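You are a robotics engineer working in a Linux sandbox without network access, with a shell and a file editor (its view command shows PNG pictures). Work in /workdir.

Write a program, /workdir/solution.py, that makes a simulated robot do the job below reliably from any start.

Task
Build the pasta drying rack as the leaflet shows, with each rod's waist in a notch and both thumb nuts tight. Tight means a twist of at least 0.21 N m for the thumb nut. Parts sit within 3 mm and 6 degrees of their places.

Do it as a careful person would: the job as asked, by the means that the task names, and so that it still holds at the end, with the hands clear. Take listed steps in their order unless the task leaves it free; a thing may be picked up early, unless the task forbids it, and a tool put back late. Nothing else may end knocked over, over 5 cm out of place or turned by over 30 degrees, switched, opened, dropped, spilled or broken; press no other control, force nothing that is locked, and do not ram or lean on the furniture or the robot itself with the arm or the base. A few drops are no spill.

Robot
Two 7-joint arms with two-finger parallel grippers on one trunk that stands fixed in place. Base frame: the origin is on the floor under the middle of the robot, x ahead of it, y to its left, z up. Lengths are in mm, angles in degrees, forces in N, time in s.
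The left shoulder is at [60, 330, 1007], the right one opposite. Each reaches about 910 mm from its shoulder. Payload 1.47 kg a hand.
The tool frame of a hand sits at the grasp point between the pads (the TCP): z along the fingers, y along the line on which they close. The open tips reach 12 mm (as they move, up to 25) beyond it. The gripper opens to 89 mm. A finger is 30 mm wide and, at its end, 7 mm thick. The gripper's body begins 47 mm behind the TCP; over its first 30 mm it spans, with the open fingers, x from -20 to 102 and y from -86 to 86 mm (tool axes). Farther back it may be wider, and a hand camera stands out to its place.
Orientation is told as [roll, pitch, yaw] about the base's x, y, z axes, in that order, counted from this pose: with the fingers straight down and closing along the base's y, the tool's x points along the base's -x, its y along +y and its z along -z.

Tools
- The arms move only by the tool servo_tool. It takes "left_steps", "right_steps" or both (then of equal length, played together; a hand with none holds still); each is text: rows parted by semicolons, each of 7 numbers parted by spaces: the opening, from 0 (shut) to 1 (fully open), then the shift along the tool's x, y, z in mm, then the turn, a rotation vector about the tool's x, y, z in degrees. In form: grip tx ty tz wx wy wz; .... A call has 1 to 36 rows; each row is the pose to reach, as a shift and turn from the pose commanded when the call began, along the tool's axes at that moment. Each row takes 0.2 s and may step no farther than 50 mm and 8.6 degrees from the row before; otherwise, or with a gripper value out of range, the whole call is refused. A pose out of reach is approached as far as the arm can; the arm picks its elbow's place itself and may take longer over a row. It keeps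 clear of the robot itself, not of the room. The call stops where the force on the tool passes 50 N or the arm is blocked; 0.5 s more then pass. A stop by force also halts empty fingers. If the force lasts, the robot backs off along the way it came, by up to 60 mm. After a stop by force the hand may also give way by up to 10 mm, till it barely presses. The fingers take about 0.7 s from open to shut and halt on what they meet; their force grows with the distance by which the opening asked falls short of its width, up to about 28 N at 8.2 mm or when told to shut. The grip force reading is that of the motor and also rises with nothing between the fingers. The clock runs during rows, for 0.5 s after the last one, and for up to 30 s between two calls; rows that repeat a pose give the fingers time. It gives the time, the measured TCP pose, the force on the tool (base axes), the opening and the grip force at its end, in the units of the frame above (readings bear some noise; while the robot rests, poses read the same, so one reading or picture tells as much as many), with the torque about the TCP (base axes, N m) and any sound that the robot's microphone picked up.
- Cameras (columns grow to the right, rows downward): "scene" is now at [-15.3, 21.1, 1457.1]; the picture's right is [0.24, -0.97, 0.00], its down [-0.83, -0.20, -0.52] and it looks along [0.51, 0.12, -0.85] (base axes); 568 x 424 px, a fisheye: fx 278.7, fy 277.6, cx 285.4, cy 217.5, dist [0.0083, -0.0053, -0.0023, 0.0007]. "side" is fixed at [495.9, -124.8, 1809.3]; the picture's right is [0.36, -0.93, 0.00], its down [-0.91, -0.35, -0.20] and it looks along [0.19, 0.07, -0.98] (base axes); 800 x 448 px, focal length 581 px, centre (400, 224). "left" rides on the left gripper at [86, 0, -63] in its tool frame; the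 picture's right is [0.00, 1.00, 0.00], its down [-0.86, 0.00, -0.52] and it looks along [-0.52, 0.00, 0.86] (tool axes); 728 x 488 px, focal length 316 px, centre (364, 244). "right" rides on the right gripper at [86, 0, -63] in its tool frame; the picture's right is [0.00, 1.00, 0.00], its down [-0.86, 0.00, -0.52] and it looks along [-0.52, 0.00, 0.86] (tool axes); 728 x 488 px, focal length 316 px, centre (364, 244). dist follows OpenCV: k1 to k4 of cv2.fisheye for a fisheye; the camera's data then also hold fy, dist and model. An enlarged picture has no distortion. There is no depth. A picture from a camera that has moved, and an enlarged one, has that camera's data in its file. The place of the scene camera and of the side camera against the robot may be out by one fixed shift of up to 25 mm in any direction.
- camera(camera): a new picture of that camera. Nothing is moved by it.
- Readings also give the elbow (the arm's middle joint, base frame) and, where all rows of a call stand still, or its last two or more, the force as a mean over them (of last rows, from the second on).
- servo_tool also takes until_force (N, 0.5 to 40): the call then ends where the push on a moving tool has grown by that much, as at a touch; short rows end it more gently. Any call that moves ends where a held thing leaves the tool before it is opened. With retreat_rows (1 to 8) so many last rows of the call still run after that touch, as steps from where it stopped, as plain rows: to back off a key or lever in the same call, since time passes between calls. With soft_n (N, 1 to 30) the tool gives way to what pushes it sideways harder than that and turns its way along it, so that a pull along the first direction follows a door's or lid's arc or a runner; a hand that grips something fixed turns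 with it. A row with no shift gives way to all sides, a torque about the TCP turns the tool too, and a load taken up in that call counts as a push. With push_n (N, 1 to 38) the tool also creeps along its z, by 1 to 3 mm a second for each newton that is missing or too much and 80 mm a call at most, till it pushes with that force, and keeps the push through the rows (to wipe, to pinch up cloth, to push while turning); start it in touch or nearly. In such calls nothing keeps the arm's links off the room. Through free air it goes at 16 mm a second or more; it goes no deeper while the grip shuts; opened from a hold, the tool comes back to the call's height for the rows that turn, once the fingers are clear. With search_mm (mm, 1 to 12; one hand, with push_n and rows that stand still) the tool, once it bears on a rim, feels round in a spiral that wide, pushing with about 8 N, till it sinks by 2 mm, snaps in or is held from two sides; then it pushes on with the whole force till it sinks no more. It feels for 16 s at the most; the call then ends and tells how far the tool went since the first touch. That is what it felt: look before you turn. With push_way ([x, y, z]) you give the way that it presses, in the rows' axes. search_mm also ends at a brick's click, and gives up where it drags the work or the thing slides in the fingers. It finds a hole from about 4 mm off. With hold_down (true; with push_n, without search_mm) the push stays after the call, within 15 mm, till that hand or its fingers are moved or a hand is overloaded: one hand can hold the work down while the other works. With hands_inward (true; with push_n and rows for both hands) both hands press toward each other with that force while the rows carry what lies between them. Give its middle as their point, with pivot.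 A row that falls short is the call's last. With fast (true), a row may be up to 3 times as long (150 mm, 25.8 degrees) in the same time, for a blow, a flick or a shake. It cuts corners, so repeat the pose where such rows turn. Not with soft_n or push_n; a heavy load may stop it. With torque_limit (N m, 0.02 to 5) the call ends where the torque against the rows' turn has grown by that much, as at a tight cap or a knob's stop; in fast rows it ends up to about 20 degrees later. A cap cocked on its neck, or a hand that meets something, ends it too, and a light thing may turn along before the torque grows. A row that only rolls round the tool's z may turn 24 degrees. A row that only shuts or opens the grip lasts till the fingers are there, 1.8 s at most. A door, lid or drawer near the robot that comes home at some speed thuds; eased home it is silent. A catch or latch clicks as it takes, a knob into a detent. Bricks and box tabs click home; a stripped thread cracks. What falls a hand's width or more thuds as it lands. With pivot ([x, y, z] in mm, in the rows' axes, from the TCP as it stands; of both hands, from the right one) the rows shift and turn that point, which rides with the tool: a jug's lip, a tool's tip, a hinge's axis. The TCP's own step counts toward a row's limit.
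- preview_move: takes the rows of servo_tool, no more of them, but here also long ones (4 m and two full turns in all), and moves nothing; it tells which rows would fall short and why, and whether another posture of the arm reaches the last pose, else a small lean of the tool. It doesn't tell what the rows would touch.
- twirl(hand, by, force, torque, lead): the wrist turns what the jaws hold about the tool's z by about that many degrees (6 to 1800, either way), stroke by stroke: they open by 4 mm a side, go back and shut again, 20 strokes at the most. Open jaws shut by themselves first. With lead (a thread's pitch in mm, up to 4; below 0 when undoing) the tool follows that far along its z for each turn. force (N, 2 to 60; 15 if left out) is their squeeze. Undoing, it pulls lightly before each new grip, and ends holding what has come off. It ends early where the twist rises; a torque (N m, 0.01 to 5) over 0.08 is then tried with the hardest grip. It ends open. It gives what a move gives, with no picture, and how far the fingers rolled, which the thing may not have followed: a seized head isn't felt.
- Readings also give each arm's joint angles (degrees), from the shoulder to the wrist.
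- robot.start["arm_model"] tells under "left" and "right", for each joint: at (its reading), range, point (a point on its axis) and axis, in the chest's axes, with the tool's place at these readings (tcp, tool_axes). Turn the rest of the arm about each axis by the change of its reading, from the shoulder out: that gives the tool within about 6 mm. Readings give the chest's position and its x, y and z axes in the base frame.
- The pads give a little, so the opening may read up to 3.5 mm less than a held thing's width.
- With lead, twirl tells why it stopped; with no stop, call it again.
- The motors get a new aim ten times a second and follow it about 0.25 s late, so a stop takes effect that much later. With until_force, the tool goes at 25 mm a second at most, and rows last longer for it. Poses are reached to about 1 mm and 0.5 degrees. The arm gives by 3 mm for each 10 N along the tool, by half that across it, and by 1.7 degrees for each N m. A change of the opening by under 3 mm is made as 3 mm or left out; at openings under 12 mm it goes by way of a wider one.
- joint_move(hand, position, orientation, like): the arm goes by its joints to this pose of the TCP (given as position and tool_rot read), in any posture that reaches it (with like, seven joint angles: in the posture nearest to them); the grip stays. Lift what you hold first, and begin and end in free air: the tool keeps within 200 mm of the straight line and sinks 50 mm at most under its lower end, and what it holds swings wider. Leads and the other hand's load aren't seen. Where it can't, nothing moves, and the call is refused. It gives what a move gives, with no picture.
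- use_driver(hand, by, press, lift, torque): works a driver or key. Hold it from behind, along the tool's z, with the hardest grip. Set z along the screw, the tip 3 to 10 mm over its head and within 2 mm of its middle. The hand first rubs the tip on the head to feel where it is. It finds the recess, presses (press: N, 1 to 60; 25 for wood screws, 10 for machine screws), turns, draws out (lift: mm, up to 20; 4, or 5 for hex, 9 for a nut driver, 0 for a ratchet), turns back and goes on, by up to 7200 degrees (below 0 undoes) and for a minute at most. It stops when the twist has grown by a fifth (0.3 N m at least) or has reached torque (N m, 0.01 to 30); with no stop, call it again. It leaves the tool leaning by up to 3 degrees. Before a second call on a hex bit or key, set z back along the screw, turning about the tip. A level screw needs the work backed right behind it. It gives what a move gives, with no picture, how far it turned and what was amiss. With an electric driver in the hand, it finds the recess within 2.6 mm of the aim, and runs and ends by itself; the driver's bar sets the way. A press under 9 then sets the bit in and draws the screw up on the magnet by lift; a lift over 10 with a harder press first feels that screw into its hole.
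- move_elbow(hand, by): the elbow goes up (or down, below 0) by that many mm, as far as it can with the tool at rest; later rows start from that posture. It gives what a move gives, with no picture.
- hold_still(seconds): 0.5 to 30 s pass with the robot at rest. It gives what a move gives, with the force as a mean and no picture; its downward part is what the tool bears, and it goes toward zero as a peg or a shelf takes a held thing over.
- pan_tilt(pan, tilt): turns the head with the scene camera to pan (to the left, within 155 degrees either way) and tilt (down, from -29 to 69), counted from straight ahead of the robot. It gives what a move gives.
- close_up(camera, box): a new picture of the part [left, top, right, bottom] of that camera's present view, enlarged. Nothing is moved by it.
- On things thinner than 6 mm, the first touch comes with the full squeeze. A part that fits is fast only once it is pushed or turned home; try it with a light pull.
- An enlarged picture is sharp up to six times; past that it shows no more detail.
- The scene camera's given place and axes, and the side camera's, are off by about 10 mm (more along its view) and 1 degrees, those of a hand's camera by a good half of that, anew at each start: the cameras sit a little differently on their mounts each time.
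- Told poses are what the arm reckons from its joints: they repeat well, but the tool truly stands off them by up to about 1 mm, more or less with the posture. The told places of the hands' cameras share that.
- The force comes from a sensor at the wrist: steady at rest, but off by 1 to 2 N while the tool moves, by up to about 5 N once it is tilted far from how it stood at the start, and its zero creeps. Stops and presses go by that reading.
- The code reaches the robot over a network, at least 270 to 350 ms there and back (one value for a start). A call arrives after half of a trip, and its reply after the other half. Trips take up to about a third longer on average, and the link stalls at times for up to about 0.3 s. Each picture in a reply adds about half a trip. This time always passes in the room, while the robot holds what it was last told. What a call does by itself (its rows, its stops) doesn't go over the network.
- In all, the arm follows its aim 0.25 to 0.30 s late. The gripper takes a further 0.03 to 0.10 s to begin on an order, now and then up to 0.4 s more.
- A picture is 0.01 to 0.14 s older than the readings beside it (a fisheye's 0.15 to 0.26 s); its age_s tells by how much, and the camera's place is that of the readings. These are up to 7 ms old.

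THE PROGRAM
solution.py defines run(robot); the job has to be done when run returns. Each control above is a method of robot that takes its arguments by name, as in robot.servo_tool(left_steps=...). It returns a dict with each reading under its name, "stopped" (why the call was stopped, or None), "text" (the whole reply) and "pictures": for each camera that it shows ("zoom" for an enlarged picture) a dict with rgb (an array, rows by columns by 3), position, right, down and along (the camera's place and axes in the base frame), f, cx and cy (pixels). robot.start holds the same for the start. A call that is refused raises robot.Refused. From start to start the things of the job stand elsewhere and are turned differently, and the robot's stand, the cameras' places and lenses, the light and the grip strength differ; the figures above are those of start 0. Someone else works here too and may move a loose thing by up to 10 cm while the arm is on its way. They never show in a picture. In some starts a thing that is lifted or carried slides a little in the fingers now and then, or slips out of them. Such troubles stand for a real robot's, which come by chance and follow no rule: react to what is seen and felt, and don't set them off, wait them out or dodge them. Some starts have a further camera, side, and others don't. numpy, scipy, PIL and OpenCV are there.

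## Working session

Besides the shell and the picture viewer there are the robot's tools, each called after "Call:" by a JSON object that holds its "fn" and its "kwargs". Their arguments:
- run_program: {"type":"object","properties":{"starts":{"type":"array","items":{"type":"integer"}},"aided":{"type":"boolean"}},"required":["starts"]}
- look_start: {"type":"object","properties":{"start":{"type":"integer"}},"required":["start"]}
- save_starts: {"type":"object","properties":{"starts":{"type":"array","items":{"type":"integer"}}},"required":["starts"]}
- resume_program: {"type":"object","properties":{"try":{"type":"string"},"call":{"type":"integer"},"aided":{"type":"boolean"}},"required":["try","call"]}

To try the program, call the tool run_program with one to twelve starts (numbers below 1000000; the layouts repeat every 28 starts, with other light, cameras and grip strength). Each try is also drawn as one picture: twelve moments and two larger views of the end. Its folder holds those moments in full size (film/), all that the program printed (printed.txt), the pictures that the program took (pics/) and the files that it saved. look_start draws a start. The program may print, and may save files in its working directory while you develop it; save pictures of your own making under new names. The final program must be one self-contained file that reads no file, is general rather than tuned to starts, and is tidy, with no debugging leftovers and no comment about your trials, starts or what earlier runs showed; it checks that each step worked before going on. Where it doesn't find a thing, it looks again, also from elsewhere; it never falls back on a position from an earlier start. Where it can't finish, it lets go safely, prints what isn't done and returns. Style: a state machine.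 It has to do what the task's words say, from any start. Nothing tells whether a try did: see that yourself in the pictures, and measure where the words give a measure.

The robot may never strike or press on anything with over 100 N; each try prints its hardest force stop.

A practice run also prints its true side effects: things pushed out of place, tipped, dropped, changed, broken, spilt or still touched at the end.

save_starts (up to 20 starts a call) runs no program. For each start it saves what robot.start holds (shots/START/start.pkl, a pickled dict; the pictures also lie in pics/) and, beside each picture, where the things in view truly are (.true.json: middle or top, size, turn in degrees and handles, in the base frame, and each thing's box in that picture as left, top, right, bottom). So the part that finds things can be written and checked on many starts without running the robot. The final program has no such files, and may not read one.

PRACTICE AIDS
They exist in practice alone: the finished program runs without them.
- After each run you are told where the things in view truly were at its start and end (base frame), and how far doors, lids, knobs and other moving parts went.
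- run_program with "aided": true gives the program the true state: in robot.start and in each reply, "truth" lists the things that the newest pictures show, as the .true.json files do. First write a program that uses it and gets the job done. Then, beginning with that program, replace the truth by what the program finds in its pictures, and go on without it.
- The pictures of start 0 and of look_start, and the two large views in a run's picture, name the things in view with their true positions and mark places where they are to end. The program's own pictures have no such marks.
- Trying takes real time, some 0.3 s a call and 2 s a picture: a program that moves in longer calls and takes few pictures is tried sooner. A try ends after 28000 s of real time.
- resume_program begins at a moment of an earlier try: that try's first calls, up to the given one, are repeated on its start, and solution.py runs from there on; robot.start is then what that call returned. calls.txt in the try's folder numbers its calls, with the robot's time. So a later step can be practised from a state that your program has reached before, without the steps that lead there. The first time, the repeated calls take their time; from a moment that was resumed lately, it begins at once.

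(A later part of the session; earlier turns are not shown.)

```bash
cd /workdir && wc -l src/* && cat src/a_geometry.py src/b_shapes.py
```

```text
   175 src/a_geometry.py
   184 src/b_shapes.py
   316 src/c_vision.py
   244 src/d_world.py
   462 src/e_arm.py
   280 src/f_plan.py
   236 src/g_job.py
    97 src/old_a.py
   113 src/old_b.py
  2107 total
"""Builds the pasta drying rack: posts, beam, rods, clamp rail and thumb nuts, in the leaflet's order.

The hands' cameras find the parts by fitting their known edges to the pictures. A planner picks a hand,
a grasp and a free path for each part, and sets a part down anew where no grasp leads to its place.
A state machine runs the steps, checks each one, and surveys the table again after any setback.
Lengths are in mm, angles in degrees, and poses are 4x4 matrices in the robot's base frame.
"""

from contextlib import suppress
from itertools import chain, islice, product

import cv2
import numpy as np
from scipy.spatial.transform import Rotation

X, Y, Z = np.eye(3)
SAME = np.eye(4)


class Setback(Exception):
    """A step did not work."""


# ================================================================ geometry

def length(vectors):
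    return np.linalg.norm(vectors, axis=-1)


def dot(a, b):
    return np.sum(a * b, axis=-1)


def unit(vectors):
    return vectors / np.maximum(length(vectors), 1e-9)[..., None]


def across(vectors, axes):
    """The direction of each vector once its share along the axis is taken away."""
    return unit(vectors - dot(vectors, axes)[..., None] * axes)


def angle_between(a, b):
    return np.degrees(np.arccos(np.clip(dot(unit(a), unit(b)), -1, 1)))


def bearing(vectors):
    return np.degrees(np.arctan2(vectors[..., 1], vectors[..., 0]))


def wrap(degrees, period=360.0):
    return (degrees + period / 2) % period - period / 2


def ramp(value, zero, one):
    return np.clip((value - zero) / (one - zero), 0, 1)


def shift(vectors):
    poses = np.tile(SAME, np.shape(vectors)[:-1] + (1, 1))
    poses[..., :3, 3] = vectors
    return poses


def spin(vectors):
    """The poses of rotation vectors."""
    poses = np.tile(SAME, np.shape(vectors)[:-1] + (1, 1))
    turns = Rotation.from_rotvec(np.reshape(vectors, (-1, 3)), degrees=True)
    poses[..., :3, :3] = turns.as_matrix().reshape(poses[..., :3, :3].shape)
    return poses


def turn(axis, degrees):
    return spin(np.multiply.outer(degrees, axis))


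def rotation_vector(poses):
    return Rotation.from_matrix(poses[..., :3, :3]).as_rotvec(degrees=True)


def frame(x, z, origin=(0, 0, 0)):
    """The pose with this x axis, and with its z axis as near to the given one as can be."""
    x = unit(np.asarray(x, float))
    z = across(np.asarray(z, float), x)
    pose = shift(origin)
    pose[:3, :3] = np.stack([x, np.cross(z, x), z], 1)
    return pose


def inverse(poses):
    return np.linalg.inv(poses)


def place(poses):
    return poses[..., :3, 3]


def axis(poses, index):
    return poses[..., :3, index]


def carry(pose, points):
    return points @ pose[:3, :3].T + pose[:3, 3]


def between(start, end, shares):
    """The poses at so much of the straight way from one pose to another."""
    change = inverse(start) @ end
    return start @ shift(shares * place(change)) @ spin(shares * rotation_vector(change))


class Boxes:
    """A set of boxes, by the poses of their middles and their half sizes."""

    FAR = 40.0

    def __init__(self, poses=(), halves=()):
        self.poses, self.halves = np.reshape(poses, (-1, 4, 4)), np.reshape(halves, (-1, 3))

    @staticmethod
    def spanning(*spans):
        """Boxes from their ranges along x, y and z."""
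        spans = np.array(spans, float)
        return Boxes(shift(spans.mean(2)), np.abs(np.diff(spans)) / 2)

    def __add__(self, other):
        return Boxes(np.concatenate([self.poses, other.poses]), np.concatenate([self.halves, other.halves]))

    def at(self, poses):
        """A copy of the set at each of the poses."""
        poses = np.reshape(poses, (-1, 1, 4, 4))
        return Boxes(poses @ self.poses, np.tile(self.halves, (len(poses), 1)))

    def grown(self, margin):
        return Boxes(self.poses, self.halves + margin)

    def corners(self):
        signs = np.array(list(product((-1, 1), repeat=3)))
        local = signs * self.halves[:, None]
        return np.einsum("nij,nkj->nki", self.poses[:, :3, :3], local) + place(self.poses)[:, None]

    def extents(self):
        return np.einsum("nij,nj->ni", np.abs(self.poses[:, :3, :3]), self.halves)

    def gaps(self, other):
        """Each box's gap to another set, by separating axes: below zero where they overlap, FAR at most."""
        apart = np.abs(place(self.poses)[:, None] - place(other.poses)) - self.extents()[:, None] - other.extents()
        i, j = np.nonzero(apart.max(2) < self.FAR)
        back = self.poses[i, :3, :3].transpose(0, 2, 1)
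        r = back @ other.poses[j, :3, :3]
        t = np.einsum("nij,nj->ni", back, place(other.poses)[j] - place(self.poses)[i])
        size, a, b = np.abs(r), self.halves[i], other.halves[j]
        one, two = [1, 2, 0], [2, 0, 1]
        own_faces = np.abs(t) - a - np.einsum("nij,nj->ni", size, b)
        other_faces = np.abs(np.einsum("nij,ni->nj", r, t)) - b - np.einsum("nij,ni->nj", size, a)
        edges = (np.abs(t[:, two, None] * r[:, one] - t[:, one, None] * r[:, two])
                 - a[:, one, None] * size[:, two] - a[:, two, None] * size[:, one]
                 - b[:, None, one] * size[:, :, two] - b[:, None, two] * size[:, :, one] - 1e-3)
        edges /= np.sqrt(np.maximum(1 - r ** 2, 1e-12))
        gaps = np.full(len(self.poses), self.FAR)
        np.minimum.at(gaps, i, np.hstack([own_faces, other_faces, edges.reshape(-1, 9), apart[i, j]]).max(1))
        return gaps

    def gap(self, other):
        return self.gaps(other).min()

    def hide(self, eye, points):
        """Which of the points these boxes hide from the eye."""
        turns = self.poses[:, :3, :3]
        start = np.einsum("nji,nj->ni", turns, eye - place(self.poses))[:, None]
        rays = (points - eye) @ turns
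        rays[np.abs(rays) < 1e-6] = 1e-6
        first, second = (-self.halves[:, None] - start) / rays, (self.halves[:, None] - start) / rays
        enter, leave = np.minimum(first, second).max(2), np.maximum(first, second).min(2)
        return ((enter < leave) & (leave > 0) & (enter < 1)).any(0)


# ================================================================ the shapes of things

TABLE_TOP = 740.0
STUD_OFFSET = 118.0     # from the rack's middle to a mortise, a stud or a hole
MORTISE_HALF = 11.55
MORTISE_DEPTH = 22.0
STUD_TIP = 142.5        # from the middle of a post's wood
NOTCHES = 27.0 * (np.arange(8) - 3.5)

# An edge is a set of samples. Each is a row of its point, its tangent, the normals of its two faces, and the radius
# of the surface there: none at a sharp edge, while a rounded one shows only as an outline.


def line_edge(start, end, normal_a, normal_b, radius=0.0, spacing=3.0):
    start, end = np.array(start, float), np.array(end, float)
    count = max(2, int(length(end - start) / spacing))
    points = start + np.outer((np.arange(count) + 0.5) / count, end - start)
    return np.hstack([points, np.tile(np.r_[unit(end - start), unit(normal_a), unit(normal_b), radius], (count, 1))])


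def rectangle_edges(x_range, y_range, z, face=1, wall=1, trim=1.0, spacing=3.0):
    """The rim of a level rectangle: face is -1 for an underside, wall is -1 for an opening."""
    (x0, x1), (y0, y1) = x_range, y_range
    edges = []
    for sign, x, y in ((-1, x0, y0), (1, x1, y1)):
        edges.append(line_edge((x0 + trim, y, z), (x1 - trim, y, z), face * Z, wall * sign * Y, 0, spacing))
        edges.append(line_edge((x, y0 + trim, z), (x, y1 - trim, z), face * Z, wall * sign * X, 0, spacing / 2))
    return edges


def spokes(along, count, phase=0.0):
    return turn(along, (np.arange(count) + phase) * 360 / count)[:, :3, :3] @ np.roll(along, 1)


def ring_edge(centre, facing, radius, wall=1, count=24):
    """The rim of a disc, or with wall -1 of a hole."""
    out = spokes(facing, count)
    return np.hstack([centre + radius * out, np.cross(facing, out), np.tile(facing, (count, 1)), wall * out,
                      np.zeros((count, 1))])


def cylinder_edges(along, span, radius, spacing=3.0, sides=36):
    return [line_edge(span[0] * along + radius * out, span[1] * along + radius * out, before, after, radius, spacing)
            for out, before, after in zip(*(spokes(along, sides, phase) for phase in (0, -0.5, 0.5)))]


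class Shape:
    """A kind of thing. Its x axis runs along it; the z axis of a nut, beam or rail points up in the rack."""

    def __init__(self, name, material, half, edges, extra=(), symmetries=(SAME,)):
        self.name, self.material, self.half = name, material, np.array(half, float)
        self.edges = np.vstack(edges)
        self.boxes = Boxes.spanning([(-h, h) for h in half], *extra)
        self.symmetries = np.reshape(symmetries, (-1, 4, 4))
        steps = [np.linspace(-0.6 * h, 0.6 * h, 3 + int(h / 10)) for h in half[:2]]
        self.core = np.array([(x, y, 0) for x, y in product(*steps)])


def base_shape():
    edges = rectangle_edges((-140, 140), (-75, 75), 14, trim=20, spacing=5)
    for x in (-STUD_OFFSET, STUD_OFFSET):
        edges += rectangle_edges((x - MORTISE_HALF, x + MORTISE_HALF), (-MORTISE_HALF, MORTISE_HALF), 14,
                                 wall=-1, trim=2, spacing=2)
    return Shape("base", "dark", (140, 75, 14), edges)


def board_shape(name, ridges, y_range, top):
    edges = rectangle_edges((-155, 155), (-130, 130), 6, trim=12, spacing=8)
    return Shape(name, "board", (155, 130, 6), edges, [((x - 5, x + 5), y_range, (6, top)) for x in ridges])


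def post_shape():
    edges = []
    for a, b in ((Y, Z), (Z, -Y), (-Y, -Z), (-Z, Y)):
        edges.append(line_edge(11 * (a + b) - 98 * X, 11 * (a + b) + 101 * X, a, b))
        edges.append(line_edge(11 * a - 9 * b + 102.5 * X, 11 * a + 9 * b + 102.5 * X, a, X, spacing=1.5))
        edges.append(line_edge(11 * a - 8 * b - 100.5 * X, 11 * a + 8 * b - 100.5 * X, a, a - X, spacing=2))
        edges.append(line_edge(9 * a - 8 * b - 102.5 * X, 9 * a + 8 * b - 102.5 * X, a - X, -X, spacing=2))
    stud = ((102.5, STUD_TIP), (-3, 3), (-3, 3))
    return Shape("post", "light", (102.5, 11, 11), edges, [stud], turn(X, np.arange(4) * 90))


def hole_edges(half_height):
    return [ring_edge(x * X + half_height * up, up, 3.7, -1) for x in (-STUD_OFFSET, STUD_OFFSET) for up in (Z, -Z)]


def beam_shape():
    edges = rectangle_edges((-133, 133), (-15, 15), -10, face=-1) + hole_edges(10)
    for start, end in zip(np.r_[-133, NOTCHES + 6.0], np.r_[NOTCHES - 6.0, 133]):
        edges += rectangle_edges((start, end), (-15, 15), 10, trim=1.5)
    return Shape("beam", "dark", (133, 15, 10), edges, symmetries=turn(Z, [0, 180]))


def rail_shape():
    edges = hole_edges(6)
    for face in (1, -1):
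        edges += rectangle_edges((-133, 133), (-13, 13), 6 * face, face)
    return Shape("rail", "dark", (133, 13, 6), edges, symmetries=turn(Z, [[0], [180]]) @ turn(X, [0, 180]))


def rod_shape():
    """Its outline darkens toward the rim, and so shows a little thinner than it is."""
    edges = cylinder_edges(X, (-15, 15), 3.7)
    for way in (X, -X):
        edges += cylinder_edges(way, (19, 117), 5.7, spacing=4)
        edges += [ring_edge(120 * way, way, 5.0), ring_edge(18 * way, -way, 6.0)]
    return Shape("rod", "light", (120, 6, 6), edges,
                 symmetries=turn(Z, [[0], [180]]) @ turn(X, np.arange(-40, 41, 10)))


def nut_shape():
    """The origin is the middle of the knurl; the collar is below it."""
    edges = cylinder_edges(Z, (-5.5, 5.5), 13.7, spacing=1.5) + cylinder_edges(Z, (-9.5, -6.5), 8.0, spacing=1.5)
    edges += [ring_edge(6 * Z, Z, 13.5, count=48), ring_edge(-6 * Z, -Z, 13.5, count=48),
              ring_edge(-10 * Z, -Z, 8.0), ring_edge(6 * Z, Z, 3.2, -1), ring_edge(-10 * Z, -Z, 3.2, -1)]
    collar = ((-8, 8), (-8, 8), (-10, -6))
    return Shape("nut", "brass", (14, 14, 6), edges, [collar], turn(Z, np.arange(24) * 15))


BASE, POST, BEAM, RAIL, ROD, NUT = base_shape(), post_shape(), beam_shape(), rail_shape(), rod_shape(), nut_shape()
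STUD_END = Shape("stud", "steel", (0.5, 2, 2), [ring_edge(0 * X, X, 2.1, count=32)])
FRAME_BOARD = board_shape("frame board", (-75, 55), (-82, 125), 14)
ROD_BOARD = board_shape("rod board", (-85, 85), (-129, 129), 22)


class Thing:
    def __init__(self, shape, pose):
        self.shape, self.pose = shape, pose

    def boxes(self):
        return self.shape.boxes.at(self.pose)


def boxes_of(things):
    return sum((thing.boxes() for thing in things), Boxes())


# ================================================================ the gripper's shape

FULL_OPENING = 88.7
FINGER_HALF = 16.0
CAMERA_MOUNT = shift((86, 0, -63)) @ frame(Y, (-0.5173, 0, 0.8558))


def fingertip(opening):
    """How far the fingertips reach beyond the TCP."""
    return np.sqrt(55.0 ** 2 - (opening / 2 - 8.9) ** 2) - 30.0


def finger_boxes(opening):
    y, z = opening / 2, fingertip(opening)
    pieces = ((FINGER_HALF, 0, 7, 38, 0), (9, 7, 14, 40, 15), (19, 3, 30, 75, 39))
    return Boxes.spanning(*[((-half, half), (side * (y + inner), side * (y + outer)), (z - back, z - front))
                            for half, inner, outer, back, front in pieces for side in (-1, 1)])


def body_boxes(opening):
    links = max(opening / 2 + 42, 60)
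    return Boxes.spanning(((-20, 20), (-links, links), (-100, -47)),
                          ((-40, 40), (-45, 45), (-170, -80)),
                          ((-58, -40), (-18, 18), (-130, -80)),
                          ((-47, 47), (-47, 47), (-250, -170)))


CAMERA_BOX = Boxes.spanning(((40, 104), (-25, 25), (-115, -45)))


def open_fingers_shape():
    """The outline of the open fingers as their camera sees it, in the tool frame."""
    lines = (((16.4, -51.1, -6.9), (16.6, -50.88, 5.98)), ((8.54, -57.96, -24.41), (8.65, -57.75, -4.56)),
             ((15.99, -50.39, 8.97), (15.49, -46.57, 9.46)), ((9.86, -44.38, 9.86), (-10.3, -44.33, 9.73)),
             ((-14.09, -44.32, 5.53), (-14.09, -44.29, -24.3)))
    edges = []
    for line, side in product(lines, (1, -1)):
        start, end = np.array(line) * (1, side, 1)
        eye = across(place(CAMERA_MOUNT) - start, unit(end - start))
        out = side * np.cross(eye, unit(end - start))
        edges.append(line_edge(start, end, out + eye, out - eye, 0.01, length(end - start) / 12))
    return Shape("fingers", "black", (16, 58, 12), edges)


OPEN_FINGERS = open_fingers_shape()
```

```bash
cd /workdir && cat src/c_vision.py
```

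```text
# ================================================================ vision

def sample(image, pixels, smooth=cv2.INTER_LINEAR):
    pixels = pixels.astype(np.float32)
    return cv2.remap(image, pixels[..., 0], pixels[..., 1], smooth, borderMode=cv2.BORDER_REPLICATE)


def table_colour(pictures):
    """The colour that a camera gives the grey table top, which serves as its white."""
    pixels = np.vstack([picture["rgb"][:300:4, ::4].reshape(-1, 3) for picture in pictures]).astype(float)
    level = pixels.mean(1)
    return np.median(pixels[(level > np.percentile(level, 55)) & (np.ptp(pixels, axis=1) < 0.3 * level)], 0)


class View:
    """A picture, the pose that it was taken from, and the material that each pixel shows."""

    def __init__(self, picture, pose, white, in_the_way=Boxes()):
        self.pose, self.in_the_way = pose, in_the_way
        self.focal, self.centre = picture["f"], np.array([picture["cx"], picture["cy"]]) - 0.5
        self.image = cv2.GaussianBlur(picture["rgb"].astype(np.float32), (0, 0), 0.7)
        shade = (self.image / white).astype(np.float32)
        red, green, blue = np.moveaxis(np.log(shade + 0.04), 2, 0)
        level, warmth = shade.mean(2), red - blue
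        hue = (green - blue) / np.maximum(warmth, 1e-3)
        grey = ramp(np.abs(warmth), 0.14, 0.07)
        self.materials = {
            "dark": ramp(warmth, 0.1, 0.22) * ramp(hue, 0.47, 0.37),
            "light": ramp(warmth, 0.15, 0.3) * ramp(hue, 0.35, 0.45) * ramp(hue, 0.72, 0.62),
            "brass": ramp(warmth, 0.12, 0.25) * ramp(hue, 0.44, 0.56),
            "board": ramp(warmth, -0.06, -0.14) * ramp(warmth, -0.7, -0.5),
            "table": grey * ramp(level, 0.3, 0.45),
            "steel": ramp(np.abs(warmth), 0.3, 0.15) * ramp(level, 0.45, 0.7),
            "black": ramp(level, 0.62, 0.48) * ramp(warmth, 0.45, 0.25),
        }

    def resembles(self, material):
        """How much each pixel may be of a material. In the shade, light wood looks like dark wood."""
        shaded = 0.5 * self.materials["dark"] if material == "light" else 0
        return np.maximum(self.materials[material], shaded)

    def local(self, points):
        return (points - place(self.pose)) @ self.pose[:3, :3]

    def project(self, points):
        local = self.local(points)
        return self.centre + self.focal * local[..., :2] / np.maximum(local[..., 2:], 1.0)

    def within(self, points):
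        pixels = self.project(points)
        return (self.local(points)[..., 2] > 10) & np.all((pixels > 3) & (pixels < 2 * self.size() - 3), axis=-1)

    def size(self):
        return np.array(self.image.shape[1::-1]) / 2

    def sees(self, points, others):
        seen = self.within(points)
        seen[seen] = ~(self.in_the_way + others.grown(-0.8)).hide(place(self.pose), points[seen])
        return seen

    def covered(self, boxes):
        """The pixels that some boxes cover."""
        mask = np.zeros(self.image.shape[:2], np.float32)
        for corners in boxes.corners():
            if (self.local(corners)[:, 2] > 5).all():
                cv2.fillConvexPoly(mask, cv2.convexHull(self.project(corners).round().astype(np.int32)), 1.0)
        return mask


class EdgeEvidence:
    """For each sample of a thing's edges that a view can see: the picture's edges near it, and how well they suit."""

    def __init__(self, view, shape, pose, others, reach):
        points = carry(pose, shape.edges[:, :3])
        tangent, face_a, face_b = (shape.edges[:, i:i + 3] @ pose[:3, :3].T for i in (3, 6, 9))
        eye = place(view.pose) - points
        front_a, front_b = dot(eye, face_a) > 0, dot(eye, face_b) > 0
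        outline = front_a != front_b
        shown = outline | (front_a & (shape.edges[:, 12] == 0))
        shown[shown] = view.sees(points[shown], others)
        self.count = int(shown.sum())
        if not self.count:
            return
        self.points, tangent, face_a, face_b, outline, front_a = (
            column[shown] for column in (points, tangent, face_a, face_b, outline, front_a))
        self.crosswise = (np.abs(shape.edges[shown, 3]) < 0.5) & (shape is not NUT)

        # The normal in the picture points off the thing at an outline, and off the upper face at an inner edge.
        a_first = (face_a[:, 2] >= face_b[:, 2])[:, None]
        inner = across(np.where(a_first, face_b, face_a), np.where(a_first, face_a, face_b))
        outward = np.where(outline[:, None], face_a + face_b, inner)
        self.pixels = view.project(self.points)
        normal = unit(view.project(self.points + 0.1 * tangent) - self.pixels) @ ((0, 1), (-1, 0))
        normal *= np.sign(dot(view.project(self.points + 0.1 * outward) - self.pixels, normal))[:, None]

        # A round surface moves with its axis, so its apparent thickness tells nothing of its distance.
        self.points -= shape.edges[shown, 12:] * unit(face_a + face_b)
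        local = view.local(self.points)
        slope = np.c_[normal, -dot(normal, local[:, :2]) / local[:, 2]] * view.focal / local[:, 2:]
        self.slopes = slope @ view.pose[:3, :3].T

        self.reach = float(np.clip(reach * view.focal / np.median(local[:, 2]), 2.5, 40))
        steps = np.arange(-self.reach - 3, self.reach + 3.1, 0.5)
        profile = self.pixels[:, None] + steps[:, None] * normal[:, None]
        colour = sample(view.image, profile, cv2.INTER_CUBIC)
        material = sample(view.resembles(shape.material), profile)
        change = length(colour[:, 2:] - colour[:, :-2])
        before, here, after = change[:, 3:-5], change[:, 4:-4], change[:, 5:-3]
        self.offsets = steps[5:-5] + 0.25 * (after - before) / np.maximum(2 * here - before - after, 1e-3)
        brighter = colour[:, 1:-9].sum(2) > colour[:, 9:-1].sum(2)
        sense = np.where(outline[:, None], 1 - 0.6 * material[:, 9:-1], np.where(brighter, 1.0, 0.4))
        peak = (here > before) & (here >= after)
        self.strengths = peak * here ** 2 / (here ** 2 + 10.0 ** 2) * (0.05 + 0.95 * material[:, 1:-9]) * sense

    def slopes_in(self, basis):
        """How many pixels each sample moves for each mm and degree along and about the axes of basis."""
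        turning = np.radians(np.cross(self.points - place(basis), self.slopes))
        return np.hstack([self.slopes @ basis[:3, :3], turning @ basis[:3, :3]])

    def pull(self, moved, spread):
        """Where the edges near each sample draw it once it has moved so far, and how surely."""
        weights = self.strengths * np.exp(-0.5 * ((self.offsets - moved[:, None]) / spread) ** 2)
        total = weights.sum(1)
        return dot(weights, self.offsets) / (total + 1e-9), total / (total + 0.15)

    def support(self):
        return self.pull(np.zeros(self.count), 0.9)[1]


def settle(evidence, slopes, freedom, so_far):
    """The step of the unknowns that best lays the samples on edges, trusting nearer edges more and more."""
    stiffness = np.diag(1 / np.array(freedom, float) ** 2)
    share = min(1.0, 10 * len(freedom) / max(sum(e.count for e in evidence), 1))
    step = np.zeros(len(freedom))
    for narrowed in np.linspace(0, 1, 8):
        matrix, vector = stiffness.copy(), -stiffness @ so_far
        for e, slope in zip(evidence, slopes):
            spread = (e.reach / 2) ** (1 - narrowed) * 0.6 ** narrowed
            aim, sureness = e.pull(slope @ step, spread)
            weighted = slope.T * sureness * share / min(spread, 2.0) ** 2
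            matrix += weighted @ slope
            vector += weighted @ aim
        step = np.linalg.solve(matrix, vector)
    return step


def nudge(basis, amounts):
    """The move of so much shift and turn along and about the axes of basis."""
    return basis @ shift(amounts[:3]) @ spin(amounts[3:]) @ inverse(basis)


def fit(views, things, freedom, others=Boxes(), reach=8.0, basis=None):
    """The move that lays the things' edges, all together, on those in the views.

    freedom tells how far the move may go along and about the axes of basis, reach how far off an edge may be.
    """
    basis = shift(np.mean([place(thing.pose) for thing in things], 0)) if basis is None else basis
    total = np.zeros(6)
    for radius in (reach, reach / 3, 0, 0):
        move = nudge(basis, total)
        evidence = [EdgeEvidence(view, thing.shape, move @ thing.pose,
                                 others + boxes_of(t for t in things if t is not thing).at(move), radius)
                    for view in views for thing in things]
        evidence = [e for e in evidence if e.count]
        total += settle(evidence, [e.slopes_in(basis) for e in evidence], freedom, total)
    return nudge(basis, total)


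def likeness(views, thing, others=Boxes()):
    """How well the views show the thing at its pose, from 0 to 1, by its edges and its material."""
    support, cover = [], []
    core = carry(thing.pose, thing.shape.core)
    for view in views:
        evidence = EdgeEvidence(view, thing.shape, thing.pose, others, 0)
        if evidence.count:
            support += list(evidence.support())
        seen = core[view.sees(core, others)]
        if len(seen):
            cover += list(sample(view.resembles(thing.shape.material), view.project(seen)[None])[0])
    if len(support) < 12:
        return 0.0
    return float(np.mean(support) / 0.85 * (ramp(np.mean(cover), 0.1, 0.6) if cover else 1))


def agreement(view, thing, others):
    """Ranks poses of one thing. Its cross edges add up, so that a pose gains nothing by hiding them."""
    evidence = EdgeEvidence(view, thing.shape, thing.pose, others, 0)
    if evidence.count < 12 or evidence.crosswise.all():
        return 0.0
    return evidence.support()[~evidence.crosswise].mean() + evidence.support()[evidence.crosswise].sum() / 80


def camera_mount(pictures, white):
    """Where a camera truly sits on its hand, from the outline of the open fingers: what is dark in every picture."""
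    view = View(dict(pictures[0], rgb=np.max([picture["rgb"] for picture in pictures], 0)), CAMERA_MOUNT, white)
    black = cv2.GaussianBlur(view.materials["black"], (0, 0), 3)
    points, out = OPEN_FINGERS.edges[::2, :3], unit(OPEN_FINGERS.edges[::2, 6:9] + OPEN_FINGERS.edges[::2, 9:12])
    offsets = np.array(list(product(np.arange(-18, 18.1, 1.5), repeat=3)))[:, None]
    inside, outside = (sample(black, view.project(points + way * out + offsets)).mean(1) for way in (-1.5, 1.5))
    fingers = Thing(OPEN_FINGERS, shift(offsets[np.argmax(inside - outside), 0]))
    for reach in (3.0, 1.0):
        fingers.pose = fit([view], [fingers], (10, 10, 10, 1, 1, 1), reach=reach, basis=CAMERA_MOUNT) @ fingers.pose
    evidence = EdgeEvidence(view, OPEN_FINGERS, fingers.pose, Boxes(), 0)
    if evidence.support().mean() < 0.5:
        raise Setback("a camera does not show its fingers clearly")
    return inverse(fingers.pose) @ CAMERA_MOUNT


class Chart:
    """The table as seen from straight above, put together from several views."""

    CELL = 2.0
    POINTS = np.stack(np.meshgrid(np.arange(420, 1000, CELL), np.arange(-1000, 650, CELL), [0.0], indexing="ij"),
                      -1)[:, :, 0]

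    def __init__(self, views):
        self.views = views

    def layer(self, material, height, known=Boxes()):
        """How much each cell at that height looks like the material, and whether any view shows the cell."""
        points = self.POINTS + height * Z
        total, weight = np.zeros(points.shape[:2], np.float32), np.zeros(points.shape[:2], np.float32)
        for view in self.views:
            pixels = view.project(points)
            hidden = view.covered(view.in_the_way + known)
            hidden[-60:] = 1
            shown = view.within(points) * (1 - sample(hidden, pixels)) * unit(place(view.pose) - points)[..., 2] ** 4
            total += shown * sample(view.materials[material], pixels)
            weight += shown
        return total / np.maximum(weight, 1e-6), weight > 1e-3

    def candidates(self, shape, height, known, region, count):
        """The level poses, best first, at which the shape's material fills its outline and ends there."""
        value, shown = self.layer(shape.material, height, known)
        value = np.where(shown, value, 0.3).astype(np.float32)
        span = int((np.hypot(*shape.half[:2]) + 12) / self.CELL)
        grid = np.stack(np.meshgrid(*[np.arange(-span, span + 1) * self.CELL] * 2, indexing="ij"), -1)
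        best, best_yaw = np.full(value.shape, -1, np.float32), np.zeros(value.shape)
        for yaw in [0] if shape is NUT else np.arange(-90, 90, 3.0 if shape.half[1] < 50 else 5.0):
            along, aside = np.moveaxis(np.abs(grid @ turn(Z, yaw)[:2, :2]) - shape.half[:2], 2, 0)
            beyond = length(grid) - 13 if shape is NUT else np.maximum(along, aside)
            inside, around = ramp(beyond, 1, -1), ramp(beyond, 2, 4) * ramp(beyond, 11, 9)
            score = cv2.filter2D(value, -1, (inside / inside.sum() - 0.8 * around / around.sum()).astype(np.float32))
            best_yaw[score > best] = yaw
            best = np.maximum(best, score)
        peaks = np.argwhere((best == cv2.dilate(best, np.ones((9, 9)))) & (best > 0.3) & region)
        poses = []
        for i, j in sorted(peaks, key=lambda cell: -best[tuple(cell)]):
            pose = shift(self.POINTS[i, j] + height * Z) @ turn(Z, best_yaw[i, j])
            if not any((np.abs(place(inverse(other) @ pose)[:2]) < shape.half[:2] + 2).all() for other in poses):
                poses.append(pose)
        return poses[:count]


def levelled(pose, limit):
    """The pose with its axes set truly level and upright, if they are that near to it; else None."""
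    nearest = np.argmax(np.abs(pose[2, :3]))
    up = axis(pose, nearest) * np.sign(pose[2, nearest])
    tilt = angle_between(up, Z)
    if tilt > limit:
        return None
    return nudge(shift(place(pose)), np.r_[0, 0, 0, unit(np.cross(up, Z)) * tilt]) @ pose


def tidied(shape, pose):
    """The same pose of a round thing, turned about its own axis so that its y axis is level."""
    if shape is ROD:
        return frame(axis(pose, 0), Z if abs(pose[2, 0]) < 0.99 else X, place(pose))
    if shape is NUT:
        up = axis(pose, 2)
        return frame(across(Z if abs(up[2]) < 0.999 else X, up), up, place(pose))
    return pose


def locate(views, thing, others, reach=10.0):
    """Fits a thing at rest to the views, level if it nearly is, and tells how well it shows."""
    tilt = 15 if thing.shape is NUT else 4
    pose = fit(views, [thing], (reach, reach, reach, tilt, tilt, tilt), others, reach) @ thing.pose
    thing.pose = tidied(thing.shape, pose)
    level = levelled(thing.pose, 8.0 if thing.shape is NUT else 1.5)
    if level is not None:
        thing.pose = level
        thing.pose = tidied(thing.shape, fit(views, [thing], (2, 2, 2, .001, .001, 2), others, 1.5) @ level)
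    return likeness(views, thing, others)


def relocate(views, thing, others):
    """Fits a thing whose height and slant are known, and tells how well it shows near where it was."""
    move = fit(views, [thing], (6, 6, .5, .2, .2, 3), others, 6)
    before, thing.pose = thing.pose, tidied(thing.shape, move @ thing.pose)
    return likeness(views, thing, others) * (length(place(thing.pose) - place(before)) < 12)


def stud_contrast(views, pose):
    """How much the line on which a post at this pose has its stud stands out from both its sides."""
    points = carry(pose, np.array([[(x, y, 0) for y in (-6, -1.5, 0, 1.5, 6)] for x in range(110, 140, 3)]))
    contrasts = [0.0]
    for view in views:
        if view.sees(points.reshape(-1, 3), Boxes()).all():
            colours = sample(view.image, view.project(points))
            from_sides = np.minimum(length(colours - colours[:, :1]), length(colours - colours[:, -1:]))
            contrasts.append(np.median(from_sides.max(1)))
    return sum(contrasts) / len(contrasts)


def locate_nut(views, nut, others):
    """Fits a nut in each way that it may lie, keeps the best and tells how well that shows."""
    nut.pose = shift(place(nut.pose))
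    middle = fit(views, [nut], (10, 10, 6, .001, .001, .001), others, 10) @ nut.pose
    ways = [SAME, turn(Y, 180)] + [turn(Z, yaw) @ turn(Y, tilt) for tilt in (35, 90, 145) for yaw in range(0, 360, 60)]
    trials = [Thing(NUT, middle @ way) for way in ways]
    scores = [locate(views, trial, others, 6.0) for trial in trials]
    nut.pose = trials[np.argmax(scores)].pose
    return max(scores)
```

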